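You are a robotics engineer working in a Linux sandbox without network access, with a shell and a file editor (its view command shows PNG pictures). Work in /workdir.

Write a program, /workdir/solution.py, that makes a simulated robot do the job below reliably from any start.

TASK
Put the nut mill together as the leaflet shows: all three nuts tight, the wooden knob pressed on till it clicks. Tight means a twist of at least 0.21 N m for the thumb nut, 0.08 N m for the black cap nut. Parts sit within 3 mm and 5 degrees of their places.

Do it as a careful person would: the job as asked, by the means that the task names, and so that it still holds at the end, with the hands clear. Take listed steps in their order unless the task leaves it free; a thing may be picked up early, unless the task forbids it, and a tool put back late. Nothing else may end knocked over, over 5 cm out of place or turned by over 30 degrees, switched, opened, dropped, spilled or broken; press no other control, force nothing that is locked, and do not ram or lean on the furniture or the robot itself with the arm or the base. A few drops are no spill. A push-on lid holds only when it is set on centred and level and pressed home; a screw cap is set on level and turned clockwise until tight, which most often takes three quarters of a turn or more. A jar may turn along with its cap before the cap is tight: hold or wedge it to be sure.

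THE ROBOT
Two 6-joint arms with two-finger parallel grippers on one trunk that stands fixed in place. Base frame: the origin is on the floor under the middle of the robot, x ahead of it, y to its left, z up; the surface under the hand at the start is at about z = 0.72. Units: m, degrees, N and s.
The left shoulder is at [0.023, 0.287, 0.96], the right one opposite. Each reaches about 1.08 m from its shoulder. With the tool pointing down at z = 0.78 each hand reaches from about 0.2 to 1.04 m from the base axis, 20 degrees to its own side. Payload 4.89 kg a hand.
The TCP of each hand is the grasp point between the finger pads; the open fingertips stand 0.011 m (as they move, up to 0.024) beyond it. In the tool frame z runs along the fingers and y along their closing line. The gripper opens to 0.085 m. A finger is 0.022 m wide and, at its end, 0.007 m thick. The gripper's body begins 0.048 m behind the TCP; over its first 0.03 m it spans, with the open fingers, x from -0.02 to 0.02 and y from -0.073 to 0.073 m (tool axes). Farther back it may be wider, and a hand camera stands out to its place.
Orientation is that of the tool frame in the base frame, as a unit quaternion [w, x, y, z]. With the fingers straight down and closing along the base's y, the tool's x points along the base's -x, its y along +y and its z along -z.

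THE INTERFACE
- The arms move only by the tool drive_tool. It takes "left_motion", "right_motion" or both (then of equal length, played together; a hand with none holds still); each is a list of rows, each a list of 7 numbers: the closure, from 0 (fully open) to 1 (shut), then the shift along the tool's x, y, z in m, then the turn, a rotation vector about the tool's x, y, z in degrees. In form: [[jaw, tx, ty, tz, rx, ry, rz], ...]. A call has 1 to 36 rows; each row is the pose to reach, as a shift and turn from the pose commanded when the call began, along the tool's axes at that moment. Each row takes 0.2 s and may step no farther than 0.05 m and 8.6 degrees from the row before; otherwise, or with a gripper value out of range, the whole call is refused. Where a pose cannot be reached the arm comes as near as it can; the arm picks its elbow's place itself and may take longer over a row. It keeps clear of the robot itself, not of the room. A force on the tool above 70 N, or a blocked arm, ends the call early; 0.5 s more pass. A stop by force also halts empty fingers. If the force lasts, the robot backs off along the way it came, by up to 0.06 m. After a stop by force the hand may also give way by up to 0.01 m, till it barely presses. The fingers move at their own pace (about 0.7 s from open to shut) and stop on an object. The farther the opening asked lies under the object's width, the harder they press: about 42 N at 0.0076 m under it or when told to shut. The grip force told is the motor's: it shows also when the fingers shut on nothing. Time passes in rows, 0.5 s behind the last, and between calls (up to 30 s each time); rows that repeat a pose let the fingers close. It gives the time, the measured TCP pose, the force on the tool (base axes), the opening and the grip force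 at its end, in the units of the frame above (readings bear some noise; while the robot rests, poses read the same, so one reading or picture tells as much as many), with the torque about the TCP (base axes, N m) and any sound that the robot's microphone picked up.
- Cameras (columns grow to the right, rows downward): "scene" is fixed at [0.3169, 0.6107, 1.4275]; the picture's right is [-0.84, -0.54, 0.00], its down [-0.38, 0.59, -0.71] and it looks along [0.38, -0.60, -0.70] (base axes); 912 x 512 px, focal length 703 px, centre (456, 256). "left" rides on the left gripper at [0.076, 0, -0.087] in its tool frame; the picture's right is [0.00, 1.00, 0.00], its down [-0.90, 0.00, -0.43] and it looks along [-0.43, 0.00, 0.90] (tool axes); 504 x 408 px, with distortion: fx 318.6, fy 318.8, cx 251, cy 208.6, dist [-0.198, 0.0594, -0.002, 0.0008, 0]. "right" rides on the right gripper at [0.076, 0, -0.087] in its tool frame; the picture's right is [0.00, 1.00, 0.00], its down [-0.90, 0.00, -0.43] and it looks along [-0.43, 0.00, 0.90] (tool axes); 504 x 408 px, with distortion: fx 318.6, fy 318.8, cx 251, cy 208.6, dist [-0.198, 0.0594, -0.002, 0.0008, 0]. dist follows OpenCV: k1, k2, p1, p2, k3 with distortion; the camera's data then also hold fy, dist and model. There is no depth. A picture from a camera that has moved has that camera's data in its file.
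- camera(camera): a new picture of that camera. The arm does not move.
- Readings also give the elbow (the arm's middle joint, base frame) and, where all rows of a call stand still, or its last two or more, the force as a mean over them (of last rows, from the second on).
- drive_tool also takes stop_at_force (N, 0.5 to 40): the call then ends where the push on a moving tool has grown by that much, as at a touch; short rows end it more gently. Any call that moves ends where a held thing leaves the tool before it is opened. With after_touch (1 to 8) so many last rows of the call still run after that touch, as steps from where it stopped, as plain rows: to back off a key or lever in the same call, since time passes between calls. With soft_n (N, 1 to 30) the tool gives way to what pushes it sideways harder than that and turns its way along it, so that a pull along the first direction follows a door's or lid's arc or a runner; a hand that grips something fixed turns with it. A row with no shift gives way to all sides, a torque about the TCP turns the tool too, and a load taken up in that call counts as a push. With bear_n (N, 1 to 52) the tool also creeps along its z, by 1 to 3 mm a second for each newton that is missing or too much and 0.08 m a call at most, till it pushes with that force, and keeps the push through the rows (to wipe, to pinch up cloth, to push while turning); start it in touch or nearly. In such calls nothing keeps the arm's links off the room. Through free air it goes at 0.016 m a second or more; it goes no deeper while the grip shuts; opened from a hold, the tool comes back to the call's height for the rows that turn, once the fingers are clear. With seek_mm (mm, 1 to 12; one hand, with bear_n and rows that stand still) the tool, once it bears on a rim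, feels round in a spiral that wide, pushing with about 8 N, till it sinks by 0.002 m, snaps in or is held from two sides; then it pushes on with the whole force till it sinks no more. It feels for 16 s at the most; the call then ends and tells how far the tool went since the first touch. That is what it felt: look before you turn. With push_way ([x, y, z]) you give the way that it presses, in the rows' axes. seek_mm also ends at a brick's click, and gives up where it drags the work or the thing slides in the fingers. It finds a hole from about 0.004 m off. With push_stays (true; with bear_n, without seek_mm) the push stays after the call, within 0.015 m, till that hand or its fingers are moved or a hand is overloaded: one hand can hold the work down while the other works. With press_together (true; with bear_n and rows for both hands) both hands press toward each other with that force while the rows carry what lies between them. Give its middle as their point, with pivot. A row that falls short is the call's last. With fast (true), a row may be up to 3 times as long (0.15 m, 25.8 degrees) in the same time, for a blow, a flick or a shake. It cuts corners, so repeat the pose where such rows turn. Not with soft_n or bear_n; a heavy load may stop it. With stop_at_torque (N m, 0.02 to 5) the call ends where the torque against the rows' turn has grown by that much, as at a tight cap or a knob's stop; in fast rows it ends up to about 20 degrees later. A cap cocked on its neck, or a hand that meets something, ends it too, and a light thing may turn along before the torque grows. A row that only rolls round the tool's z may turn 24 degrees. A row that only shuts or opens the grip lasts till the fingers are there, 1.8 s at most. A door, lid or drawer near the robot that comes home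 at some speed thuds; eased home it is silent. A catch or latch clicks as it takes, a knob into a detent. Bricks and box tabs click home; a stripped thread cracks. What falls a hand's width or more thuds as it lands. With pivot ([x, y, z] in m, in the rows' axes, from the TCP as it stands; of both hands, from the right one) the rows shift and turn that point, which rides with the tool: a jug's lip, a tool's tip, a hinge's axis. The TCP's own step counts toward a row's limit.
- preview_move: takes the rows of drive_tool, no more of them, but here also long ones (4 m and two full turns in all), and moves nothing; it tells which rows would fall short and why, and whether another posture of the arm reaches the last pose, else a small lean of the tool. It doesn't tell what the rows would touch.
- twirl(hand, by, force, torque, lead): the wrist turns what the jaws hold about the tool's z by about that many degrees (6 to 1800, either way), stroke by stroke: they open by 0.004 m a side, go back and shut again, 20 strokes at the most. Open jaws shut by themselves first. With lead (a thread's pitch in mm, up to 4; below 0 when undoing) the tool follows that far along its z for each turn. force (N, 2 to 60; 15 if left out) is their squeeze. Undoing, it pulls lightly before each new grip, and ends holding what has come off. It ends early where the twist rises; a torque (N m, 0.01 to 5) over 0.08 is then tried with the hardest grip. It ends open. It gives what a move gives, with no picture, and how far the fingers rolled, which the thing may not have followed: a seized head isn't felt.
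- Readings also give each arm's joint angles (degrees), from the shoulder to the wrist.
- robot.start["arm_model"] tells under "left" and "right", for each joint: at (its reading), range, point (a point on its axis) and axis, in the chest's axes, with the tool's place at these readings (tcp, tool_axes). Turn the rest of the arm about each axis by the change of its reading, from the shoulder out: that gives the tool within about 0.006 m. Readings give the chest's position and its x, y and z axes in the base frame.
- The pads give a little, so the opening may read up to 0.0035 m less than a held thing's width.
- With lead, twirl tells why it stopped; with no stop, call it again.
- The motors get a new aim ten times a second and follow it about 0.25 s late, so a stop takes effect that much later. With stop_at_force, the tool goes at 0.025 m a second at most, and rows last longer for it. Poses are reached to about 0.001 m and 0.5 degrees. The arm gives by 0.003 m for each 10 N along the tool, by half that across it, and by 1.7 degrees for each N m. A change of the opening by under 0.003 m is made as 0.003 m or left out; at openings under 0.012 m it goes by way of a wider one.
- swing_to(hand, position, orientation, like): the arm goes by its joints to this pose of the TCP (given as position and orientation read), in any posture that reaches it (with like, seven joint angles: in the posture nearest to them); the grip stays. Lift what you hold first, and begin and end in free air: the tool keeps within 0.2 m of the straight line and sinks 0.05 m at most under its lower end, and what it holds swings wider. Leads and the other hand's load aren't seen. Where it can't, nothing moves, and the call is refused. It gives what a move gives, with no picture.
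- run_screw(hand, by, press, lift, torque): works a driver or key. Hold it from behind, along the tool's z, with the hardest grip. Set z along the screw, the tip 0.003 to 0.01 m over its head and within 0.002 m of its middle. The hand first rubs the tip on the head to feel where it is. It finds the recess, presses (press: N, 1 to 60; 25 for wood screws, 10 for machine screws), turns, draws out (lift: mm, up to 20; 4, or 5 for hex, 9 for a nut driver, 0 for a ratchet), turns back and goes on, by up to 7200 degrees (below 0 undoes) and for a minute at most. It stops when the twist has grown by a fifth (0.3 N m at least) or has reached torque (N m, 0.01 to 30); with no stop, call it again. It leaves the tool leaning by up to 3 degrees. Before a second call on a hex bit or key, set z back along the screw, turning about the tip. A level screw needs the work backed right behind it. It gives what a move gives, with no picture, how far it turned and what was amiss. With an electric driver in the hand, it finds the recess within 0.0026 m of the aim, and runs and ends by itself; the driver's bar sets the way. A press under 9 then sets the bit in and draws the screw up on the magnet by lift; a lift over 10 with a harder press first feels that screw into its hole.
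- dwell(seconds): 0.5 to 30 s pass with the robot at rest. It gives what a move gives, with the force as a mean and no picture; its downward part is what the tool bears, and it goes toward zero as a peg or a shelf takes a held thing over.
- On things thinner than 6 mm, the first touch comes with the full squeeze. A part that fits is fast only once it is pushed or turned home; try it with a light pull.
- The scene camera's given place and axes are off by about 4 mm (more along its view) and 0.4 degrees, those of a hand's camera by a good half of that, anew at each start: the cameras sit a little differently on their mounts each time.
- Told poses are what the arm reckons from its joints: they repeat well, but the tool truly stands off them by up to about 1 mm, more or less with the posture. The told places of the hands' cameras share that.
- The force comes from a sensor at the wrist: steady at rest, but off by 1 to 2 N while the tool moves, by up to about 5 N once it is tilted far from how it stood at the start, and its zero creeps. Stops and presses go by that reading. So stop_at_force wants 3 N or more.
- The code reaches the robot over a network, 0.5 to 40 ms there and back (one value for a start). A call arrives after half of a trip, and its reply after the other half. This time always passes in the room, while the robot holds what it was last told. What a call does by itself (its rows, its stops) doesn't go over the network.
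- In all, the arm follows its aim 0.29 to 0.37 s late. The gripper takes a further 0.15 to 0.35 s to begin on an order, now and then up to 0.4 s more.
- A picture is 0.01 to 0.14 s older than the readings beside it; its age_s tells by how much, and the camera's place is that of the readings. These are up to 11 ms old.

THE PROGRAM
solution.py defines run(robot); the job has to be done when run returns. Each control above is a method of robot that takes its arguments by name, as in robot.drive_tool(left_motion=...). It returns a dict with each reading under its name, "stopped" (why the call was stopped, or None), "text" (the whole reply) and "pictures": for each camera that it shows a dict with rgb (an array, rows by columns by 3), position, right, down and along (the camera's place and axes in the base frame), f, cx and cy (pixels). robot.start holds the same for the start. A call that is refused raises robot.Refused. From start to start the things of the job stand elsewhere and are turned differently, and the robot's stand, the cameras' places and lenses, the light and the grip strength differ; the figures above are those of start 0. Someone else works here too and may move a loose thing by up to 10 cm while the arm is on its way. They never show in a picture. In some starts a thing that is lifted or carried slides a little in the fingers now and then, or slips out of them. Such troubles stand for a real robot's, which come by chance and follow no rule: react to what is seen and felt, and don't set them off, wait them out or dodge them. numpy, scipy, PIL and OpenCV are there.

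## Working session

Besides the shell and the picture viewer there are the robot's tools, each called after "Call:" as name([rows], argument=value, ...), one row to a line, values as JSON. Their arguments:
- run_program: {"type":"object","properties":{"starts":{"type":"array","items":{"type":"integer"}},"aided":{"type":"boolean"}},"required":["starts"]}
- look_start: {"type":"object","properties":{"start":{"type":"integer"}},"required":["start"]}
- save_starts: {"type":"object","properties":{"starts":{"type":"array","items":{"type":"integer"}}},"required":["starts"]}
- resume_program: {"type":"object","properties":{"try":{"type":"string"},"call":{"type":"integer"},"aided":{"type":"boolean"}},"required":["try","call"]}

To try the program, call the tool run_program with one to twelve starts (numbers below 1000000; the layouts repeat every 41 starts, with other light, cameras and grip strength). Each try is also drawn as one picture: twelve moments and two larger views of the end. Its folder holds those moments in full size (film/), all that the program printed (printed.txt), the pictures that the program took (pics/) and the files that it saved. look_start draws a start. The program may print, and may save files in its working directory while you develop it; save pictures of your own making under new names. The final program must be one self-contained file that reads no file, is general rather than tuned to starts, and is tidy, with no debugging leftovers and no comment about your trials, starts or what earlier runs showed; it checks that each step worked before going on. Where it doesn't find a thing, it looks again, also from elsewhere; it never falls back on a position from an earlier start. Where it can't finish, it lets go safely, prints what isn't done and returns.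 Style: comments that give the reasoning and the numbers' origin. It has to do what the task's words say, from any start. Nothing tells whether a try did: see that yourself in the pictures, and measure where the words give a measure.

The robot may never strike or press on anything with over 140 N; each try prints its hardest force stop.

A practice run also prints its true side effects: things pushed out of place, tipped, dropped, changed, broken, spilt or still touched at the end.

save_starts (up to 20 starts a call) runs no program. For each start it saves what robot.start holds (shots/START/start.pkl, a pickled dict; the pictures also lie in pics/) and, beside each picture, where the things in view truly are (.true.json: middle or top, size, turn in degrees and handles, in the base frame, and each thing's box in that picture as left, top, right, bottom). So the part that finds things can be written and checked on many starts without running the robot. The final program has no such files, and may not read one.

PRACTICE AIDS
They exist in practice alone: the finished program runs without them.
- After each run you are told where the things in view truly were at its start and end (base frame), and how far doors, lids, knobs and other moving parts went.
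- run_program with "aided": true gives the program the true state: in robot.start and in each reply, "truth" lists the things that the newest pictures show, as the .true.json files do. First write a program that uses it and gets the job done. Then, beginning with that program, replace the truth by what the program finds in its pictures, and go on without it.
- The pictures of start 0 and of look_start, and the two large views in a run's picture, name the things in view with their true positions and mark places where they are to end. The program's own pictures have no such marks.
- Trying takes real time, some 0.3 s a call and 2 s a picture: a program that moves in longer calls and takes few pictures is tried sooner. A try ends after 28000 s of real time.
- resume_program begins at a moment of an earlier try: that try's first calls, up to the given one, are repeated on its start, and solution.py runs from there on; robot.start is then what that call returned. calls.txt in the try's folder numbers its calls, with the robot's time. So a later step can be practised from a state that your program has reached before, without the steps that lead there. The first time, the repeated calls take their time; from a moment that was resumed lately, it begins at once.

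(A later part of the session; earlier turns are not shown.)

```bash
cd /workdir && cat src/10_solids.py src/20_shapes.py
```

```text
import collections
import contextlib
import functools
import heapq
import itertools

import cv2
import numpy as np
from scipy.ndimage import map_coordinates
from scipy.spatial.distance import cdist
from scipy.spatial.transform import Rotation

MM = 0.001
X, Y, Z = np.eye(3)


# ---------------------------------------------------------------- rigid frames

def unit(v):
    v = np.asarray(v, float)
    return v / (np.linalg.norm(v, axis=-1, keepdims=True) + 1e-12)


def frame(position=(0, 0, 0), axes=None):
    """A pose as a 4 x 4 matrix."""
    pose = np.eye(4)
    pose[:3, 3] = position
    if axes is not None:
        pose[:3, :3] = axes
    return pose


def shift(x=0.0, y=0.0, z=0.0):
    return frame((x, y, z))


def turn(axis, degrees):
    return frame(axes=cv2.Rodrigues(unit(axis) * np.radians(degrees))[0])


def screw(vector):
    """The pose for six numbers: a shift (m) and a rotation vector (rad)."""
    return frame(vector[:3], cv2.Rodrigues(np.array(vector[3:], float))[0])


def unscrew(pose):
    return np.r_[pose[:3, 3], Rotation.from_matrix(pose[:3, :3]).as_rotvec()]


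def inverse(pose):
    return frame(-pose[:3, :3].T @ pose[:3, 3], pose[:3, :3].T)


def apply(pose, points):
    return np.asarray(points) @ pose[:3, :3].T + pose[:3, 3]


def angle_between(a, b):
    return np.degrees(np.arccos(np.clip(unit(a) @ unit(b), -1, 1)))


def swing(a, b):
    """The shortest turn that brings direction a onto direction b."""
    axis = np.cross(a, b)
    if np.linalg.norm(axis) < 1e-9:
        axis = np.cross(a, X if abs(unit(a)[0]) < 0.9 else Y)
    return turn(axis, angle_between(a, b))


def about(point, rotation):
    """A rotation, carried out around a point."""
    return frame(point) @ rotation @ frame(-np.asarray(point))


def heading(pose):
    return np.degrees(np.arctan2(pose[1, 0], pose[0, 0]))


def wrap(degrees, period=360.0):
    return (degrees + period / 2) % period - period / 2


def apart(a, b):
    """Distance (m) and angle (degrees) between two poses."""
    step = unscrew(inverse(a) @ b)
    return np.linalg.norm(step[:3]), np.degrees(np.linalg.norm(step[3:]))


# ---------------------------------------------------------------- solids
# A solid is a flat outline that is either spun or extruded. It tells the signed distance of any
# point (for collisions and lines of sight) and lists points on its edges and faces (for pictures).

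def arc(x, y, radius, start=0, end=360, pieces=32):
    angles = np.radians(np.linspace(start, end, pieces + 1))
    points = np.c_[x + radius * np.cos(angles), y + radius * np.sin(angles)]
    return points[:-1] if abs(end - start) == 360 else points


def rectangle(x0, x1, y0, y1, radius=0):
    if not radius:
        return np.array([(x1, y1), (x0, y1), (x0, y0), (x1, y0)], float)
    middles = rectangle(x0 + radius, x1 - radius, y0 + radius, y1 - radius)
    return np.vstack([arc(x, y, radius, 90 * k, 90 * k + 90, 5) for k, (x, y) in enumerate(middles)])


class Outline:
    """A polygon with holes (given in mm, counter-clockwise) and its table of signed distances."""

    def __init__(self, outer, holes=()):
        self.loops = [np.array(outer, float) * MM] + [np.array(hole, float)[::-1] * MM for hole in holes]
        self.low, self.high = self.loops[0].min(0) - 12 * MM, self.loops[0].max(0) + 12 * MM
        self.cell = max(0.4 * MM, (self.high - self.low).max() / 200)

    def table(self):
        axes = [np.arange(low, high + self.cell, self.cell) for low, high in zip(self.low, self.high)]
        x, y = np.meshgrid(*axes, indexing="ij")
        nearest, inside = np.full(x.shape, np.inf), np.zeros(x.shape, bool)
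        for loop in self.loops:
            for (ax, ay), (bx, by) in zip(loop, np.roll(loop, -1, 0)):
                dx, dy = bx - ax, by - ay
                along = np.clip(((x - ax) * dx + (y - ay) * dy) / (dx * dx + dy * dy + 1e-18), 0, 1)
                if ax or bx:  # a side on x = 0 is the axis of a spun solid, not a face
                    nearest = np.minimum(nearest, np.hypot(x - ax - along * dx, y - ay - along * dy))
                inside ^= ((ay > y) != (by > y)) & (x < ax + (y - ay) * dx / (dy or 1e-12))
        return np.where(inside, -nearest, nearest)

    def distance(self, x, y):
        cx, cy = np.clip(x, self.low[0], self.high[0]), np.clip(y, self.low[1], self.high[1])
        inner = map_coordinates(self.table, [(cx - self.low[0]) / self.cell, (cy - self.low[1]) / self.cell],
                                order=1, mode="nearest")
        beyond = np.hypot(x - cx, y - cy)
        return np.where(beyond > 0, np.hypot(inner, beyond), inner)

    def sides(self):
        """Each side as: start, end, its outward normal and that of the side before."""
        for loop in self.loops:
            ends = np.roll(loop, -1, 0)
            normals = unit(ends - loop)[:, ::-1] * (1, -1)
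            yield from zip(loop, ends, normals, np.roll(normals, 1, 0))


def spaced(a, b, step):
    count = max(1, round(np.linalg.norm(np.subtract(b, a)) / step + 0.123))
    return a + np.outer((np.arange(count) + 0.5) / count, np.subtract(b, a))


def thinned(points, cell):
    """One point out of each cube of this size."""
    return points[np.unique(np.round(points / cell), axis=0, return_index=True)[1]]


def edge_rows(points, tangent, normal_a, normal_b, convex=True):
    """Edge points as rows: place, direction, the normals of the two faces that meet there, convexity."""
    columns = [np.broadcast_to(c, points.shape) for c in (points, tangent, normal_a, normal_b)]
    return np.hstack(columns + [np.full((len(points), 1), float(convex))])


class Spun:
    """A profile of (radius, height) corners, spun about the z axis of the pose `at`."""

    def __init__(self, profile, at=np.eye(4), colour=None):
        self.outline, self.at, self.colour = Outline(profile), at, colour

    def distance(self, points):
        return self.outline.distance(np.maximum(np.hypot(points[:, 0], points[:, 1]), self.outline.cell), points[:, 2])

    @staticmethod
    def spin(pair, angles):
        return np.c_[pair[0] * np.cos(angles), pair[0] * np.sin(angles), np.full(len(angles), pair[1])]

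    @staticmethod
    def round_about(radius, step, least):
        count = max(least, round(2 * np.pi * radius / step))
        return (np.arange(count) + 0.5) * 2 * np.pi / count

    def edges(self, step):
        # Lines along the profile, 5 degrees apart: those at the limb become the outline in a picture.
        lines, half = np.radians(np.arange(0, 360, 5)), np.radians(2.5)
        for a, b, normal, before in self.outline.sides():
            if a[0] > 0:
                angles = self.round_about(a[0], step, 12)
                yield edge_rows(self.spin(a, angles), self.spin((1, 0), angles + np.pi / 2), self.spin(normal, angles),
                                self.spin(before, angles), before[0] * normal[1] - before[1] * normal[0] > 0)
            if normal[0] > 0.1:
                for point in spaced(a, b, step):
                    yield edge_rows(self.spin(point, lines), self.spin(unit(b - a), lines),
                                    self.spin(normal, lines + half), self.spin(normal, lines - half))

    def faces(self, step):
        for a, b, normal, _ in self.outline.sides():
            if a[0] or b[0]:
                for point in spaced(a, b, step):
                    angles = self.round_about(point[0], step, 4)
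                    yield np.c_[self.spin(point, angles), self.spin(normal, angles)]


class Slab:
    """An outline in the x-y plane of the pose `at`, extruded from bottom to top (mm)."""

    def __init__(self, outer, bottom, top, holes=(), at=np.eye(4), colour=None):
        self.outline, self.bottom, self.top = Outline(outer, holes), bottom * MM, top * MM
        self.at, self.colour = at, colour

    def distance(self, points):
        across = self.outline.distance(points[:, 0], points[:, 1])
        along = np.maximum(self.bottom - points[:, 2], points[:, 2] - self.top)
        return np.where((across > 0) & (along > 0), np.hypot(across, along), np.maximum(across, along))

    def rim(self, step):
        """Points round the outline, with their normals; of very short sides only some give one."""
        walked = 0.0
        for a, b, normal, _ in self.outline.sides():
            walked += np.linalg.norm(b - a)
            if walked > 0.6 * step:
                walked = 0.0
                yield spaced(np.r_[a, 0], np.r_[b, 0], step), np.r_[normal, 0]

    def edges(self, step):
        for points, normal in self.rim(step):
            for height, face in ((self.bottom, -Z), (self.top, Z)):
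                yield edge_rows(points + height * Z, np.cross(Z, normal), normal, face)
        for a, _, normal, before in self.outline.sides():
            yield edge_rows(spaced(np.r_[a, self.bottom], np.r_[a, self.top], step), Z, np.r_[normal, 0],
                            np.r_[before, 0], before[0] * normal[1] - before[1] * normal[0] > 0)

    def faces(self, step):
        for points, normal in self.rim(step):
            for height in spaced(self.bottom * Z, self.top * Z, step):
                yield np.c_[points + height, np.tile(normal, (len(points), 1))]
        low, high = self.outline.loops[0].min(0), self.outline.loops[0].max(0)
        x, y = (grid.ravel() for grid in np.meshgrid(*spaced(low, high, step * 1.4).T))
        flat = np.c_[x, y, 0 * x][self.outline.distance(x, y) < -0.5 * MM]
        for height, face in ((self.bottom, -Z), (self.top, Z)):
            yield np.c_[flat + height * Z, np.tile(face, (len(flat), 1))]


def box(x0, x1, y0, y1, z0, z1, **more):
    return Slab(rectangle(x0, x1, y0, y1), z0, z1, **more)


def rod(radius, bottom, top, **more):
    return Spun([(0, bottom), (radius, bottom), (radius, top), (0, top)], **more)


def tube(inner, outer, bottom, top, **more):
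    return Spun([(inner, bottom), (outer, bottom), (outer, top), (inner, top)], **more)


class Shape:
    """A rigid union of solids. `folds` is its symmetry about z: 0 for round, else how often it repeats."""

    def __init__(self, name, solids, step=2.0, folds=1, colour=None):
        self.name, self.solids, self.step, self.folds, self.colour = name, solids, step * MM, folds, colour
        self.into = [inverse(solid.at) for solid in solids]
        self.colours = {solid.colour or colour for solid in solids}
        self.contours = {}

    def distance(self, points):
        return np.min([s.distance(apply(into, points)) for s, into in zip(self.solids, self.into)], axis=0)

    def gather(self, kind, step):
        """The edge or face rows of all solids in the shape's frame, and the solid that each belongs to."""
        blocks = []
        for solid in self.solids:
            rows = np.vstack(list(getattr(solid, kind)(step)))
            for k in range(0, rows.shape[1] - 2, 3):
                rows[:, k:k + 3] = rows[:, k:k + 3] @ solid.at[:3, :3].T
            rows[:, :3] += solid.at[:3, 3]
            blocks.append(rows)
        return np.vstack(blocks), np.repeat(np.arange(len(blocks)), [len(rows) for rows in blocks])

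    def edges(self):
        rows, _ = self.gather("edges", self.step)
        return rows[self.distance(rows[:, :3] + unit(rows[:, 6:9] + rows[:, 9:12]) * 0.8 * MM) > 0.1 * MM]

    def faces(self):
        """Points on the surface with their normals, and the name of the colour at each."""
        rows, owner = self.gather("faces", 1.5 * self.step)
        bare = self.distance(rows[:, :3] + rows[:, 3:] * 0.8 * MM) > 0.1 * MM
        return rows[bare], np.array([s.colour or self.colour or "" for s in self.solids])[owner[bare]]

    def skin(self):
        """Points all over the surface, corners included, for collision tests."""
        return np.vstack([self.faces[0][:, :3], self.edges[self.sharp(self.edges), :3]])

    def sparse_skin(self):
        return thinned(self.skin, 2.5 * self.step)

    def bounds(self):
        return self.skin.min(0), self.skin.max(0)

    def middle(self):
        return np.mean(self.bounds, axis=0)

    def radius(self):
        return np.linalg.norm(self.skin - self.middle, axis=1).max()

    @staticmethod
    def sharp(rows):
        return np.sum(rows[:, 6:9] * rows[:, 9:12], 1) < np.cos(np.radians(28))

    def hides(self, points, eye):
        """Which of these points the shape hides from the eye (both in its frame); marches along the rays."""
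        rays, hidden = unit(eye - points), np.zeros(len(points), bool)
        nearest = np.sum((self.middle - points) * rays, 1)
        half = np.sqrt(np.maximum(self.radius ** 2 + nearest ** 2 - np.sum((self.middle - points) ** 2, 1), 0))
        gone = np.maximum(nearest - half, 1.0 * MM)
        end = np.minimum(nearest + half, np.linalg.norm(eye - points, axis=1))
        for count in range(30):
            live = np.flatnonzero(~hidden & (gone < end))
            if not len(live):
                break
            free = self.distance(points[live] + rays[live] * gone[live, None])
            hidden[live] = free < -0.05 * MM
            gone[live] += np.maximum(free, (1.2 + 0.1 * count) * MM)
        return hidden

    def contour(self, eye, coarseness=1):
        """The edge points that show from the eye: place, direction (clockwise round the outline), and how
        sure they are to show as an edge. Eyes that lie close together share one answer."""
        x, y, z = eye - self.middle
        steps = np.array([2, 3, 0.08]) * coarseness
        slant, toward = np.degrees((np.arctan2(np.hypot(x, y), z), np.arctan2(y, x)))
        key = tuple(np.round((slant, toward * bool(self.folds), np.log(np.linalg.norm((x, y, z)))) / steps) * steps)
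        if key not in self.contours:
            columns = self.trace(self.middle + apply(turn(Z, key[1]) @ turn(Y, key[0]), np.exp(key[2]) * Z))
            self.contours[key] = [column.astype(np.float32) for column in columns]
        points, tangents, weights = self.contours[key]
        spin = np.eye(3) if self.folds else turn(Z, toward)[:3, :3]
        return points @ spin.T, tangents @ spin.T, weights

    def trace(self, eye):
        rows = self.edges
        to_eye = eye - rows[:, :3]
        front_a, front_b = np.sum(to_eye * rows[:, 6:9], 1) > 0, np.sum(to_eye * rows[:, 9:12], 1) > 0
        limb = (front_a != front_b) & (rows[:, 12] > 0)
        shown = limb | (front_a & front_b & self.sharp(rows))
        rows, limb = rows[shown], limb[shown]
        outward = unit(rows[:, 6:9] + rows[:, 9:12])
        clear = ~self.hides(rows[:, :3] + outward * 0.5 * MM, eye)
        way = np.where(np.sum(np.cross(eye - rows[:, :3], rows[:, 3:6]) * outward, 1, keepdims=True) > 0, 1, -1)
        return rows[clear, :3], (way * rows[:, 3:6])[clear], np.where(limb, 1.0, 0.6)[clear]

    def surface(self, eye):
        """The face points that show from the eye, and their colours' names."""
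        rows, colours = self.faces
        shown = np.flatnonzero(np.sum(unit(eye - rows[:, :3]) * rows[:, 3:], 1) > 0.4)
        shown = shown[::1 + len(shown) // 300]
        shown = shown[~self.hides(rows[shown, :3] + rows[shown, 3:] * 0.5 * MM, eye)]
        return rows[shown, :3], colours[shown]


# ---------------------------------------------------------------- the things
# All sizes are in mm, measured by fitting these solids to close pictures from many sides.
# A part's origin is the middle of its underside as it sits in the finished mill.

def mill_shape():
    key = np.degrees(np.arcsin(4.5 / 26.2))
    bore = np.vstack([arc(0, 0, 26.2, key - 90, 90 - key, 20), [(4.5, 36), (-4.5, 36)],
                      arc(0, 0, 26.2, 90 + key, 270 - key, 20), [(-4.5, -36), (4.5, -36)]])
    walls = [(73.8, 59.8), (-73.8, 59.8), (-73.8, -59.8), (-46.2, -59.8), (-46.2, 55), (46.2, 55), (46.2, -59.8),
             (73.8, -59.8)]
    post = [(0, 92), (6.4, 92), (6.4, 146), (3.9, 146), (3.9, 168.7), (0, 168.7)]
    return Shape("mill body", [
        Slab(rectangle(-94, 94, -74, 74, 3), 0, 10, colour="black"),
        Slab(walls, 10, 55),
        Slab(rectangle(-73.8, 73.8, -59.8, 59.8), 55, 78, [rectangle(-47, 47, -48, 48)]),
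        Slab(rectangle(-76.1, 76.1, -62.1, 62.1, 3), 78, 92, [bore]),
        Spun(post, shift(63 * MM), "steel"), Spun(post, shift(-63 * MM), "steel"),
        box(-47, 47, -8.7, 8.7, 56.5, 61.5, colour="steel"),
        tube(6.2, 8.7, 61.5, 76, colour="steel")], 4, colour="beech")


MILL = mill_shape()
LEFT_BOARD = Shape("hopper board", [
    box(-150, 150, -105, 105, 0, 8), tube(4.3, 9, 8, 23, at=shift(-16 * MM, -66.3 * MM))], 5, colour="pine")
RIGHT_BOARD = Shape("parts board", [
    box(-150, 150, -105, 105, 0, 8),
    *[box(x - 3.8, x + 3.8, y0, y1, 8, 16) for x, y0, y1 in ((12, -13, 23), (85, -13, 23), (10, 52, 98), (80, 52, 98))],
    *[rod(4.1, 8, 16.5, at=shift(x * MM, y * MM)) for x, y in ((-110, 2.7), (110, -66.3))]], 5, colour="pine")
DRAWER = Shape("drawer", [
    Slab(rectangle(-45, 45, -55.3, 54), 0, 40.6, [rectangle(-41, 41, -54.8, 50)]),
    box(-44, 44, -54.3, 53, 0.01, 4), box(-51.8, 51.8, -62.2, -54.3, 0, 45.5),
    Spun([(0, 61.8), (5.5, 61.8), (5.5, 67), (10.8, 71), (10.8, 84.5), (9.3, 86), (0, 86)],
         shift(z=24.5 * MM) @ turn(X, 90), "brass")], 3, colour="brown")
RING = Shape("grinding ring", [
    Spun([(20.2, 0), (24.5, 0), (24.5, 12), (29, 12), (29, 22.3), (27.5, 24), (22.2, 24)]),
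    box(-4, 4, 24, 35, 4.2, 12), box(-4, 4, -35, -24, 4.2, 12)], 2, 2, "steel")
HOPPER = Shape("hopper", [
    Spun([(30, 0), (33.4, 0), (33.4, 11.5), (34.6, 15.5), (49.4, 37.5), (50.6, 41.5), (50.6, 51), (50.1, 51.9),
          (49.05, 52.2), (48, 51.9), (47.5, 51), (47.5, 42), (46.3, 38), (31.2, 16), (30, 12)])], 3, 0, "red")
SHAFT = Shape("grinding shaft", [
    Spun([(0, 0), (1.5, 0), (3.2, 1), (4, 3), (4, 18), (15.8, 18), (15.8, 21.5), (7.7, 40), (5.8, 40), (5.8, 116),
          (4.6, 116), (4.6, 127), (3.75, 127), (3.75, 137.3), (3, 139.2), (1.2, 140), (0, 140)])], 2, 0, "steel")
BRIDGE = Shape("bridge", [
    Slab(rectangle(-77, 77, -16, 16, 9), 0, 8, [arc(0, 0, 9.85), arc(63, 0, 4.5), arc(-63, 0, 4.5)])], 2.5, 2, "black")
NUT = Shape("thumb nut", [
    Spun([(3.85, 0), (8.6, 0), (8.6, 4.2), (14.8, 4.2), (14.8, 15), (3.85, 15)])], 1.5, 0, "brass")
BUSH = Shape("bush", [
    Spun([(6.25, 0), (9.45, 0), (9.45, 7.4), (13.7, 7.4), (13.7, 17.4), (6.25, 17.4)])], 1.5, 0, "white")
COLLAR = Shape("collar", [tube(6.5, 12, 0, 12)], 1.5, 0, "blue")
CRANK = Shape("crank", [
    Slab(np.vstack([arc(0, 0, 14, 87.3, 272.7, 20), arc(85, 0, 10, -87.3, 87.3, 16)]), 0, 12,
         [rectangle(-4.5, 4.5, -4.5, 4.5)]),
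    rod(3.9, 12, 27, at=shift(85 * MM))], 2, 1, "steel")
CAP = Shape("cap nut", [
    Spun([(0, 12), (4, 12), (4, 0), (14.75, 0), (14.75, 13), (12.9, 13), (12.9, 17.8), (7.7, 19.9), (0, 21)])],
    1.5, 0, "black")
KNOB = Shape("knob", [
    Spun([(0, 15), (4.1, 15), (4.1, 0), (12.2, 0), (12.2, 16.5), (14, 21.5), (14.1, 26), (13.75, 30.5), (11.7, 32.7),
          (6, 35.4), (0, 36.1)])], 1.5, 0, "brown")

TABLE_Z = 0.72
BOARD_TOP = 8 * MM
FULL_GAP = 0.0854


def fingertip(gap):
    """How far the fingertips stand beyond the TCP: the fingers swing on links 57.5 mm long."""
    return 0.011 + np.sqrt(0.0575 ** 2 - (0.037 - (FULL_GAP - gap) / 2) ** 2) - 0.044


@functools.cache
def finger_shape(gap_mm):
    """One finger with its linkage (on the +y side), for this opening."""
    half, tip = gap_mm / 2, fingertip(gap_mm * MM) / MM
    knuckle = np.interp(gap_mm, (0, 30, 85), (64, 69, 72)), np.interp(gap_mm, (0, 30, 85), (-62, -72, -92))
    sideways = frame(axes=np.array([Y, Z, X]).T)
    return Shape("finger", [
        Slab([(half + 7.5, tip), (half, tip), (half, tip - 38), (half + 15, tip - 38), (half + 13.5, tip - 4),
              (half + 7.5, tip - 2)], -11, 11, at=sideways),
        Slab([(half + 15, tip - 33), (half + 0.1, tip - 38), (min(half, 15) + 0.1, -48), (0.1, -48), (0.1, -104),
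              (38, -104), (knuckle[0] - 6, knuckle[1] - 9), knuckle, (half + 34, tip - 46)], -19, 19, at=sideways)], 3)
```

```bash
cd /workdir && cat src/30_vision.py src/35_search.py
```

```text
# ---------------------------------------------------------------- pictures

# The hand camera's nominal place on the tool, from the robot's description.
NOMINAL_MOUNT = frame((0.0757, 0, -0.087), np.array([Y, unit((-0.903, 0, -0.4295)), unit((-0.4295, 0, 0.903))]).T)

# Mean and spread of each material's colour: log brightness, log red/green, log green/blue.
COLOURS = {
    "pine": (4.89, 0.15, 0.33, 0.22, 0.03, 0.05), "beech": (4.50, 0.25, 0.47, 0.42, 0.05, 0.08),
    "black": (4.03, 0.00, 0.00, 0.22, 0.04, 0.07), "white": (5.21, 0.01, 0.06, 0.22, 0.03, 0.04),
    "blue": (4.50, -0.32, -0.41, 0.30, 0.12, 0.10), "brass": (4.30, 0.24, 0.91, 0.40, 0.07, 0.19),
    "brown": (4.12, 0.37, 0.33, 0.32, 0.07, 0.11), "red": (4.04, 1.04, 0.25, 0.30, 0.23, 0.12),
    "steel": (4.70, 0.01, 0.04, 0.50, 0.05, 0.08), "table": (3.70, 0.26, 0.18, 0.30, 0.09, 0.09)}
# Shade darkens every material and deepens its hue, so the three numbers vary together.
SHADING = np.array([[1, -0.55, -0.5], [-0.55, 1, 0.7], [-0.5, 0.7, 1]])
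PINE_RGB = np.array([150, 127, 89])  # the boards' colour under the light that these numbers stand for


def sample(image, pixels, interpolation=cv2.INTER_LINEAR):
    """The image's values at an array of (column, row) positions."""
    flat = pixels.reshape(-1, 2).astype(np.float32)
    padded = np.vstack([flat, np.zeros((256 - len(flat) % 256, 2), np.float32)]).reshape(-1, 256, 2)
    values = cv2.remap(image, padded, None, interpolation, borderMode=cv2.BORDER_REPLICATE)
    return values.reshape(-1, *image.shape[2:])[:len(flat)].reshape(pixels.shape[:-1] + image.shape[2:])


def rim_match(inside, outside):
    """From 0.3 to 1: how well a shape's likeness on the two sides of an edge suits its outline.
    It tells the outline from glints within it and from shadows beside it."""
    inside, outside = inside / np.float32(255), outside / np.float32(255)
    return 0.3 + 0.35 * np.sqrt(inside) + 0.35 * np.sqrt(np.maximum(inside - outside, 0))


class View:
    """One picture of a hand camera, with the tool's pose and the opening at that moment."""

    def __init__(self, picture, tool, mount, gain, gap):
        self.rgb = np.asarray(picture["rgb"], np.uint8)
        # The camera's told axes have one more digit than the tool's, so they give the tool's orientation.
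        axes = Rotation.from_matrix(np.array([picture["right"], picture["down"], picture["along"]]).T).as_matrix()
        self.tool = frame(tool[:3, 3], axes @ NOMINAL_MOUNT[:3, :3].T)
        self.mount, self.gain, self.gap = mount, gain, gap
        self.focal = np.array([picture["f"], picture.get("fy", picture["f"])])
        self.centre = np.array([picture["cx"], picture["cy"]])
        self.lens = np.asarray(picture.get("dist", np.zeros(5)), float)
        self.size = np.array(self.rgb.shape[1::-1])

    @property
    def pose(self):
        return self.tool @ self.mount

    def project(self, points):
        """Pixels of points that are given in the camera's frame; those far out of view land off the picture."""
        depth = np.maximum(points[..., 2], 0.005)
        x, y = points[..., 0] / depth, points[..., 1] / depth
        r2 = np.minimum(x * x + y * y, 2.0)
        k1, k2, p1, p2, k3 = self.lens
        radial = 1 + r2 * (k1 + r2 * (k2 + r2 * k3))
        return np.stack([x * radial + 2 * p1 * x * y + p2 * (r2 + 2 * x * x),
                         y * radial + p1 * (r2 + 2 * y * y) + 2 * p2 * x * y], -1) * self.focal + self.centre

    def pixels(self, points):
        return self.project(apply(inverse(self.pose), points))

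    def unblocked(self):
        """1 where the picture shows the room, 0 at its border and on the hand's own fingers."""
        mask = np.ones(self.rgb.shape[:2], np.uint8)
        to_camera = inverse(self.mount)
        for side in (1, -1):
            for solid in finger_shape(round(self.gap / MM)).solids:
                corners = [np.c_[solid.outline.loops[0], np.full(len(solid.outline.loops[0]), height)]
                           for height in (solid.bottom, solid.top)]
                corners = apply(solid.at, np.vstack(corners)) * (1, side, 1)
                if len(corners) > 12:
                    corners = corners[np.abs(corners[:, 1]) > self.gap / 2 - MM]
                pixels = self.project(apply(to_camera, corners))
                cv2.fillConvexPoly(mask, cv2.convexHull(np.round(pixels).astype(np.int32)), 0)
        mask[[0, -1], :] = mask[:, [0, -1]] = 0
        return cv2.erode(mask, np.ones((5, 5), np.uint8)).astype(np.float32)

    def slopes(self):
        """The picture's gradient to the right and downward, per colour, relative to the local brightness."""
        smooth = cv2.GaussianBlur(self.rgb.astype(np.float32), (0, 0), 0.7)
        level = cv2.GaussianBlur(smooth.mean(2), (0, 0), 6)[..., None] + 25
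        return [cv2.Scharr(smooth, cv2.CV_32F, *way, scale=1 / 32) / level for way in ((1, 0), (0, 1))]

    def grain(self):
        """The gradient that noise alone gives: most of a picture is plain."""
        return float(np.percentile(np.linalg.norm(self.slopes[0], axis=2), 40)) + 0.003

    def materials(self):
        """For each material: how likely each pixel shows it (0 to 255). Glints give the colours long tails."""
        logs = np.log(cv2.blur(self.rgb, (2, 2)) * self.gain.astype(np.float32) + 8)
        features = logs @ np.array([[1 / 3, 1, 0], [1 / 3, -1, 1], [1 / 3, 0, -1]], np.float32)
        whiten, odds = np.linalg.cholesky(np.linalg.inv(SHADING)).astype(np.float32), {}
        for name, numbers in COLOURS.items():
            mean, spread = np.array(numbers, np.float32).reshape(2, 3)
            off = (features - mean) @ (whiten / spread[:, None])
            odds[name] = (1 + np.einsum("ijk,ijk->ij", off, off) / 5) ** -4 / spread.prod()
        total = sum(odds.values())
        # Black and white are steel's own darkest and brightest looks.
        odds["steel"] = odds["steel"] + odds["black"] + odds["white"]
        return {name: (255 * value / total).astype(np.uint8) for name, value in odds.items()}

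    def likeness(self, shape):
        """How likely each pixel shows one of the shape's materials (0 to 255)."""
        return functools.reduce(cv2.add, (self.materials[colour] for colour in shape.colours))

    def outline_maps(self, shape, low, high):
        """For a window of the picture and each of 16 directions of the outward normal: how well an
        outline of the shape runs through or right beside each pixel."""
        window = np.s_[low[1]:high[1], low[0]:high[0]]
        gx, gy = (slope[window] for slope in self.slopes)
        ways = np.c_[np.cos(np.arange(16) * np.pi / 8), np.sin(np.arange(16) * np.pi / 8)].astype(np.float32)
        across = [np.linalg.norm(gx * c + gy * s, axis=2) for c, s in ways[:8]]
        clear = [np.maximum(across[k] - 1.2 * across[k - 4] - self.grain, 0) for k in range(8)]
        own = self.likeness(shape)[window]
        beside = [cv2.warpAffine(own, np.c_[np.eye(2), -2 * way], own.shape[::-1]) for way in ways]
        return np.array([cv2.blur(clear[k % 8] / (clear[k % 8] + 0.05) * rim_match(beside[k - 8], beside[k]), (3, 3))
                         for k in range(16)])

    def edge_peaks(self, shape, pixels, normals, reach):
        """Along each normal: the offsets (pixels) of the three strongest edges, and their strengths from 0 to 1."""
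        offsets = np.arange(-reach - 0.5, reach + 0.6, 0.5)
        tangents = normals[:, ::-1] * (1, -1)
        line = pixels[:, None] + offsets[:, None] * normals[:, None]
        lines = np.array([line + side * tangents[:, None] for side in (-0.7, 0.7)])
        gx, gy = (sample(slope, lines, cv2.INTER_CUBIC).mean(0) for slope in self.slopes)
        across = np.linalg.norm(gx * normals[:, None, :1] + gy * normals[:, None, 1:], axis=2)
        along = np.linalg.norm(gx * tangents[:, None, :1] + gy * tangents[:, None, 1:], axis=2)
        left, mid, right = across[:, :-2], across[:, 1:-1], across[:, 2:]
        clear = np.maximum(mid - 1.2 * along[:, 1:-1] - self.grain, 0)
        strength = np.where((mid > left) & (mid >= right), clear / (clear + 0.03), 0)
        strength *= rim_match(*sample(self.likeness(shape), np.array([line[:, 1:-1] + side * normals[:, None] for side in (-2, 2)])))
        place = offsets[1:-1] + 0.25 * (left - right) / np.minimum(left - 2 * mid + right, -1e-9)
        best = np.argsort(-strength, 1)[:, :3]
        return np.take_along_axis(np.clip(place, -reach - 1, reach + 1), best, 1), np.take_along_axis(strength, best, 1)


# ---------------------------------------------------------------- fitting shapes to pictures

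class Thing:
    """A shape at a pose in the base frame, with the score of the fit that put it there."""

    def __init__(self, shape, pose, score=0.0):
        self.shape, self.pose, self.score = shape, pose, score

    @property
    def middle(self):
        return apply(self.pose, self.shape.middle)

    @property
    def axis(self):
        return self.pose[:3, 2]

    def distance(self, points):
        return self.shape.distance(apply(inverse(self.pose), points))


def in_sight(points, eye, things):
    """Which of the points no thing hides from the eye."""
    shown = np.ones(len(points), bool)
    for thing in things:
        into = inverse(thing.pose)
        shown[shown] = ~thing.shape.hides(apply(into, points[shown]), apply(into, eye))
    return shown


def outline_in(view, thing, others=()):
    """The thing's edge points that show in this view, in its own frame: place, direction and weight."""
    eye = view.pose[:3, 3]
    points, tangents, weights = thing.shape.contour(apply(inverse(thing.pose), eye))
    placed = apply(thing.pose, points)
    shown = sample(view.unblocked, view.pixels(placed)) > 0.99
    shown[shown] = in_sight(placed[shown], eye, others)
    return points[shown], tangents[shown], weights[shown]


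def linearise(view, pose, points, tangents):
    """Pixels and normals of edge points, and how far each moves along its normal per m of shift in the camera's frame."""
    to_camera = inverse(view.pose) @ pose
    seen = apply(to_camera, points)
    pixels = view.project(seen)
    rates = np.stack([(view.project(seen + 1e-5 * axis) - pixels) / 1e-5 for axis in (X, Y, Z)], -1)
    normals = unit(np.einsum("nij,nj->ni", rates, tangents @ to_camera[:3, :3].T))[:, ::-1] * (1, -1)
    return seen, pixels, normals, np.einsum("ni,nij->nj", normals, rates)


def robust_step(rates, offsets, strengths, weights, stiffness, pull, width):
    """The change of the unknowns that lays most edge points on edges; each may choose among its peaks."""
    step, rows = np.zeros(rates.shape[1]), np.arange(len(rates))
    for _ in range(4):
        misses = offsets - (rates @ step)[:, None]
        merit = strengths / (1 + (misses / width) ** 2) ** 2
        chosen = np.argmax(merit, 1)
        weighted = rates.T * (merit[rows, chosen] * weights / max(width, 1.0) ** 2)
        step = np.linalg.solve(weighted @ rates + stiffness, weighted @ offsets[rows, chosen] + pull)
    return step, weighted @ rates


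FINE = (3.0, 1.5, 0.9, 0.6, 0.6)  # how far off (pixels) an edge may lie in each round of a fit


def fit(shape, pose, views, slack, others=(), widths=FINE, at=None):
    """Moves a shape's pose until its edges lie on those of the pictures; gives the pose and its score.

    slack: how far it may plausibly be off, in mm along and degrees about the axes of the frame `at`
    (if none is given: the base's axes, at the shape's middle)."""
    stiffness = np.diag(1 / (np.array(slack, float) * np.repeat((MM, np.pi / 180), 3)) ** 2)
    at = frame(apply(pose, shape.middle)) if at is None else at
    start = own = inverse(at) @ pose
    for round_, width in enumerate(widths):
        if round_ % 2 == 0:
            outlines = [outline_in(view, Thing(shape, at @ own), others) for view in views]
        blocks = []
        for view, (points, tangents, weights) in zip(views, outlines):
            if len(points):
                _, pixels, normals, rates = linearise(view, at @ own, points, tangents)
                rates = rates @ (inverse(view.pose) @ at)[:3, :3]
                blocks.append((np.c_[rates, np.cross(apply(own, points), rates)],
                               *view.edge_peaks(shape, pixels, normals, np.ceil(2 * width + 0.5)), weights))
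        if not blocks:
            return pose, 0.0
        rates, offsets, strengths, weights = (np.concatenate(column) for column in zip(*blocks))
        step, _ = robust_step(rates, offsets, strengths, weights, stiffness, -stiffness @ unscrew(own @ inverse(start)), width)
        own = screw(step) @ own
    support = np.max(strengths * np.exp(-0.5 * ((offsets - (rates @ step)[:, None]) / 0.8) ** 2), 1)
    return at @ own, float(support @ weights / (weights.sum() + 5))


def calibrate(mount, things, views, widths=(4.0, 2.5, 1.5, 1.0, 0.7, 0.6, 0.6)):
    """Fits the camera's place on the tool together with the things' poses; both are changed in place."""
    units = np.repeat((MM, np.pi / 180), 3)
    stiffness = np.diag(np.r_[(2.5, 2.5, 2.5, 0.3, 0.3, 0.3) * units, np.tile(10 * units, len(things))] ** -2.0)
    for width in widths:
        blocks = []
        for view, (k, thing) in itertools.product(views, enumerate(things, 1)):
            points, tangents, weights = outline_in(view, thing, [other for other in things if other is not thing])
            if len(points):
                seen, pixels, normals, rates = linearise(view, thing.pose, points, tangents)
                own = rates @ (inverse(view.pose) @ thing.pose)[:3, :3]
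                row = np.zeros((len(points), len(stiffness)))
                row[:, :6] = -np.c_[rates, np.cross(seen, rates)]
                row[:, 6 * k:6 * k + 6] = np.c_[own, np.cross(points, own)]
                blocks.append((row, *view.edge_peaks(thing.shape, pixels, normals, np.ceil(2 * width + 0.5)), weights))
        pull = -stiffness[:, :6] @ unscrew(inverse(NOMINAL_MOUNT) @ mount)
        step, _ = robust_step(*(np.concatenate(column) for column in zip(*blocks)), stiffness, pull, width)
        mount[:] = mount @ screw(step[:6])
        for k, thing in enumerate(things, 1):
            thing.pose = thing.pose @ screw(step[6 * k:6 * k + 6])


# ---------------------------------------------------------------- searching pictures for a shape

VOXEL = 4 * MM
FIXTURES = MILL, LEFT_BOARD, RIGHT_BOARD

# How far a thing's own z may lean as it rests (degrees): on an edge of a board, on its side or on its head.
RESTING_LEANS = {
    MILL: (0,), LEFT_BOARD: (0,), RIGHT_BOARD: (0,), DRAWER: (0, 5), BRIDGE: (0, 7), CRANK: (0, 10, 20, 32),
    RING: (0, 10, 20, 180), HOPPER: (0, 7, 14, 112, 180), SHAFT: (84, 90, 96, 102), COLLAR: range(0, 91, 18)}


@functools.cache
def stances(shape):
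    """The orientations in which a shape may rest, so close that its ends move by 6 mm from one to the next."""
    step = np.degrees(6 * MM / shape.radius)

    def circle(span, spacing):
        return np.linspace(0, span, max(1, round(span / spacing)), endpoint=False)

    return np.array([turn(Z, toward) @ turn(Y, lean) @ turn(Z, spin - toward)
                     for lean in RESTING_LEANS.get(shape, range(0, 181, 18))
                     for toward in circle(360 * abs(np.sin(np.radians(lean))), max(step, 10 * bool(shape.folds)))
                     / max(abs(np.sin(np.radians(lean))), 1e-6)
                     for spin in (circle(360 / shape.folds, step) if shape.folds else (toward,))])


@functools.cache
def stencils(shape):
    """For each stance, in voxels from the foot of the shape's middle: points in the shape, and points round it."""
    faces, colours = shape.faces
    faces = faces[colours == shape.colour]
    inner = thinned(faces[:, :3] - 1.5 * MM * faces[:, 3:], shape.radius / 5)
    outer = faces[:, :3] + 7 * MM * faces[:, 3:]
    bare = shape.distance(outer) > 6 * MM
    outer, normals, result = outer[bare], faces[bare, 3:], []
    for stance in stances(shape):
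        middle = apply(stance, shape.middle)
        foot = np.r_[middle[:2], np.min(shape.skin @ stance[2, :3])]
        inside, beside = apply(stance, inner) - foot, apply(stance, outer[abs(normals @ stance[2, :3]) < 0.5]) - foot
        inside, beside = (points[points[:, 2] > 0] for points in (inside, beside))
        result.append([np.floor(points[np.linspace(0, len(points) - 1, count).astype(int)] / VOXEL
                                + (0.5, 0.5, 0)).astype(np.int8) for points, count in ((inside, 48), (beside, 32))]
                      + [middle[2] - foot[2]])
    return [np.array(column) for column in zip(*result)]


NUDGES = np.array(list(itertools.product(*[(-3.6, -1.8, 0, 1.8, 3.6)] * 3))) * MM


def nudged(shape, poses, views):
    """Each pose, shifted by the few mm that lay most of its outline on edges; the best come first."""
    totals = np.zeros((len(poses), len(NUDGES)))
    for view in views:
        outlines = []
        for pose in poses:
            columns = shape.contour(apply(inverse(pose), view.pose[:3, 3]), 4)
            points, tangents, weights = (column[::1 + len(column) // 90] for column in columns)
            outlines.append((*view.pixels(apply(pose, np.array([points, points + MM * tangents]))), weights))
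        spread = np.vstack([outline[0] for outline in outlines])
        low = np.clip(spread.min(0).astype(int) - 16, 0, view.size - 8)
        high = np.clip(spread.max(0).astype(int) + 16, low + 8, view.size)
        maps = view.outline_maps(shape, low, high)
        moves = view.pixels(apply(poses[0], shape.middle) + NUDGES)
        moves -= moves[len(NUDGES) // 2] + low
        for total, (pixels, ahead, weights) in zip(totals, outlines):
            ways = np.round(np.arctan2(*((pixels - ahead) * (1, -1)).T) * 8 / np.pi).astype(int) % 16
            column, row = (np.clip((pixels[:, k] + moves[:, k, None] + 0.5).astype(int), 0, high[k] - low[k] - 1) for k in (0, 1))
            weights = weights * sample(view.unblocked, pixels)
            total += maps[ways, row, column] @ weights / (weights.sum() + 15)
    return [frame(NUDGES[np.argmax(totals[k])]) @ poses[k] for k in np.argsort(-totals.max(1))]


def colour_match(thing, views, others=()):
    """The share of the thing's visible surface that has the colour it should have."""
    likely = [np.zeros(1)]
    for view in views:
        eye = view.pose[:3, 3]
        points, colours = thing.shape.surface(apply(inverse(thing.pose), eye))
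        points = apply(thing.pose, points[colours == thing.shape.colour])
        pixels = view.pixels(points)
        shown = (sample(view.unblocked, pixels) > 0.99) & in_sight(points, eye, others)
        likely.append(sample(view.materials[thing.shape.colour], pixels[shown]) / 255)
    return float(np.mean(np.concatenate(likely)))


class Search:
    """The space over a patch of table, as a set of pictures shows it.

    A point inside a thing has its colour in every picture. That proposes places; the edges decide among them."""

    def __init__(self, views, low, high, known):
        self.views, self.known = views, list(known)
        self.margin = 48  # voxels round the patch: room for the largest stencil
        self.corner = np.r_[low, TABLE_Z + VOXEL / 2] - (self.margin * VOXEL, self.margin * VOXEL, 0)
        self.cells = np.ceil(np.subtract(high, low) / VOXEL).astype(int)
        grid = np.meshgrid(*(np.arange(count + 2 * self.margin) for count in self.cells), 0, indexing="ij")
        self.floor = self.corner + np.stack(grid, -1)[:, :, 0] * VOXEL
        tall = [thing for thing in known if thing.shape is MILL]
        coarse = self.floor[::2, ::2] + 15 * MM * Z
        self.open = [cv2.resize(in_sight(coarse.reshape(-1, 3), view.pose[:3, 3], tall).reshape(coarse.shape[:2])
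                                .astype(np.float32), self.floor.shape[1::-1]) for view in views]
        self.layer = functools.cache(self.layer)

    def layer(self, level):
        """For each material, the mean over the pictures of how likely it is at each voxel of one height."""
        points = self.floor + level * VOXEL * Z
        sums, count = dict.fromkeys(COLOURS, 0.0), 0.5
        for view, unhidden in zip(self.views, self.open):
            pixels = view.pixels(points).astype(np.float32)
            seen = unhidden * cv2.remap(view.unblocked, pixels, None, cv2.INTER_NEAREST)
            count = count + seen
            for name in sums:
                sums[name] = sums[name] + seen * cv2.remap(view.materials[name], pixels, None, cv2.INTER_LINEAR)
        return {name: (value / count).astype(np.uint8) for name, value in sums.items()}

    def proposals(self, shape):
        """Lists of likely poses: a list for each place, the likeliest place first."""
        inside, beside, heights = stencils(shape)
        lifts = 1 if shape in FIXTURES else 5  # a part may rest on a board and its fixtures
        levels = max(inside[..., 2].max(), beside[..., 2].max()) + lifts
        volume = np.stack([self.layer(level)[shape.colour] for level in range(levels)], -1).astype(np.int16)
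        for thing in self.known:
            if shape.colour in thing.shape.colours or thing.shape.colour in ("black", "white", "steel"):
                near = np.argwhere(np.linalg.norm(self.floor[..., :2] - thing.middle[:2], axis=2) < thing.shape.radius + VOXEL)
                spots = np.c_[np.repeat(near, levels, 0), np.tile(np.arange(levels), len(near))]
                volume[tuple(spots[thing.distance(self.corner + spots * VOXEL) < 4 * MM].T)] = 0
        volume = np.ascontiguousarray(volume.transpose(2, 0, 1))

        def scores(index, x0, y0, width, depth):
            total = np.zeros((lifts, width, depth), np.int16)
            for points, add in ((inside[index], np.add), (beside[index], np.subtract)):
                for x, y, z in (points + np.array((x0 + self.margin, y0 + self.margin, 0))).tolist():
                    add(total, volume[z:z + lifts, x:x + width, y:y + depth], out=total)
            return total

        some = range(0, len(inside), 1 + len(inside) // 500)
        best = functools.reduce(np.maximum, (scores(index, 0, 0, *self.cells).max(0) for index in some))
        while best.max() > 0:
            peak = np.array(np.unravel_index(np.argmax(best), best.shape))
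            reach = max(2, round(0.3 * shape.radius / VOXEL))
            x0, y0 = np.clip(peak - reach, 0, self.cells - 2 * reach - 1)
            local = np.array([scores(index, x0, y0, 2 * reach + 1, 2 * reach + 1) for index in range(len(inside))])
            order = np.argsort(-local.max((1, 2, 3)))[:200 if shape.radius < 0.025 else 60]
            lift, x, y = np.unravel_index(local[order].reshape(len(order), -1).argmax(1), local.shape[1:])
            middles = self.floor[x0 + x + self.margin, y0 + y + self.margin] + np.outer((lift - 0.5) * VOXEL + heights[order], Z)
            if shape.radius < 0.025:  # the colours tell where a small part is, but not which way up
                middles[:] = middles[:20].mean(0)
            yield [frame(middle) @ stance @ frame(-shape.middle) for middle, stance in zip(middles, stances(shape)[order])]
            cv2.circle(best, peak[::-1].tolist(), round(min(shape.radius, 0.025) / VOXEL), 0, -1)

    def find(self, shape, hints=(), places=5):
        """The best fitting thing of this shape, with its score. `hints` are poses worth trying first."""
        found = Thing(shape, np.eye(4))
        for poses in itertools.chain(([hint] for hint in hints), itertools.islice(self.proposals(shape), places)):
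            thing = settle(shape, poses, self.views, self.known)
            taken = any(np.linalg.norm(other.middle - thing.middle) < 20 * MM for other in self.known if other.shape is shape)
            if thing.score > found.score and not taken:
                found = thing
            if found.score > (DOUBTFUL if shape.radius > 0.06 else SURE):
                break
        return found


SURE, DOUBTFUL = 0.33, 0.2


def rests(thing, known):
    """1 if the thing touches the table or another thing, toward 0 the more it would float or sink into them."""
    if thing.shape in FIXTURES:
        return 1.0
    gap = clearance(skin_balls(thing), known)
    return 1 / (1 + (max(0.0, abs(gap) - 2 * MM) / (2.5 * MM)) ** 2)


def settle(shape, poses, views, known):
    """The best fit to the pictures that any of these rough poses leads to."""
    tall = [thing for thing in known if thing.shape.bounds[1][2] > 0.03]

    def judged(start, slack=(5, 5, 5, 15, 15, 15), widths=(2.5, 1.5, 0.9, 0.6)):
        pose, edges = fit(shape, start, views, slack, tall, widths)
        thing = Thing(shape, pose)
        thing.score = edges * rests(thing, known) * min(1.0, 0.4 + colour_match(thing, views, tall))
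        thing.score *= 0.85 if thing.axis[2] < -0.7 and shape is not COLLAR else 1.0  # few parts stand on their heads
        return thing

    def best_of(poses, count):
        starts = []
        for pose in nudged(shape, poses, views):
            if len(starts) < count and all(mismatch(shape, pose, start) > 7 * MM for start in starts):
                starts.append(pose)
        return max(map(judged, starts), key=lambda thing: thing.score)

    # A second round, close about the first one's winner, gets out of a near miss.
    best = best_of(poses, 4)
    rock = np.degrees(3 * MM / shape.radius)
    rocked = [about(best.middle, screw(np.r_[0, 0, 0, np.radians(rock) * np.array(way)])) @ best.pose
              for way in itertools.product((-1.5, 0, 1.5), repeat=3)]
    best = max(best, best_of(rocked, 2), key=lambda thing: thing.score)
    # Most things stand flat. Where that fits the pictures about as well, it is the better guess.
    up = np.sign(best.axis[2]) * Z
    if angle_between(best.axis, up) < 20:
        level = judged(about(best.middle, swing(best.axis, up)) @ best.pose, (3, 3, 3, 0.01, 0.01, 5))
        if level.score > 0.93 * best.score:
            return level
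    return best


def mismatch(shape, a, b):
    """Roughly how far the shape's surface lies apart at two poses."""
    angle = apart(a, b)[1] if shape.folds else angle_between(a[:3, 2], b[:3, 2])
    return np.linalg.norm(apply(a, shape.middle) - apply(b, shape.middle)) + np.radians(angle) * shape.radius


def face(thing, views, others):
    """Turns a thing by half a turn if that suits the pictures better: its outline is the same both ways."""
    fits = [fit(thing.shape, thing.pose @ turn(Z, half), views, [0.01] * 6, others, (0.6,)) for half in (0, 180)]
    thing.pose, thing.score = max(fits, key=lambda pair: pair[1])


def face_mill(mill, views):
    """Turns the mill so that its opening is where the pictures show the black base plate instead of a wooden wall."""
    floor = np.array([(x, y, 11) for x in range(-30, 31, 10) for y in (-50, -45, -40)]) * MM

    def blackness(pose):
        points, seen = apply(pose, floor), [[100.0]]  # a side that no picture shows ranks between the two
        for view in views:
            pixels = view.pixels(points[in_sight(points, view.pose[:3, 3], [Thing(MILL, pose)])])
            seen.append(sample(view.materials["steel"], pixels[sample(view.unblocked, pixels) > 0.99]))
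        return np.concatenate(seen).mean()

    mill.pose = max(mill.pose, mill.pose @ turn(Z, 180), key=blackness)


def balance(gain, board, views):
    """Sets a camera's colour gain (in place) so that the board shows its known colour."""
    points = apply(board.pose, np.array([(x, y, 8) for x in range(-130, 131, 13) for y in range(-90, 91, 15)]) * MM)
    seen = []
    for view in views:
        pixels = view.pixels(points)
        seen.append(sample(view.rgb, pixels[sample(view.unblocked, pixels) > 0.99]))
        vars(view).pop("materials", None)
    gain[:] = PINE_RGB / np.median(np.vstack(seen), 0)
```

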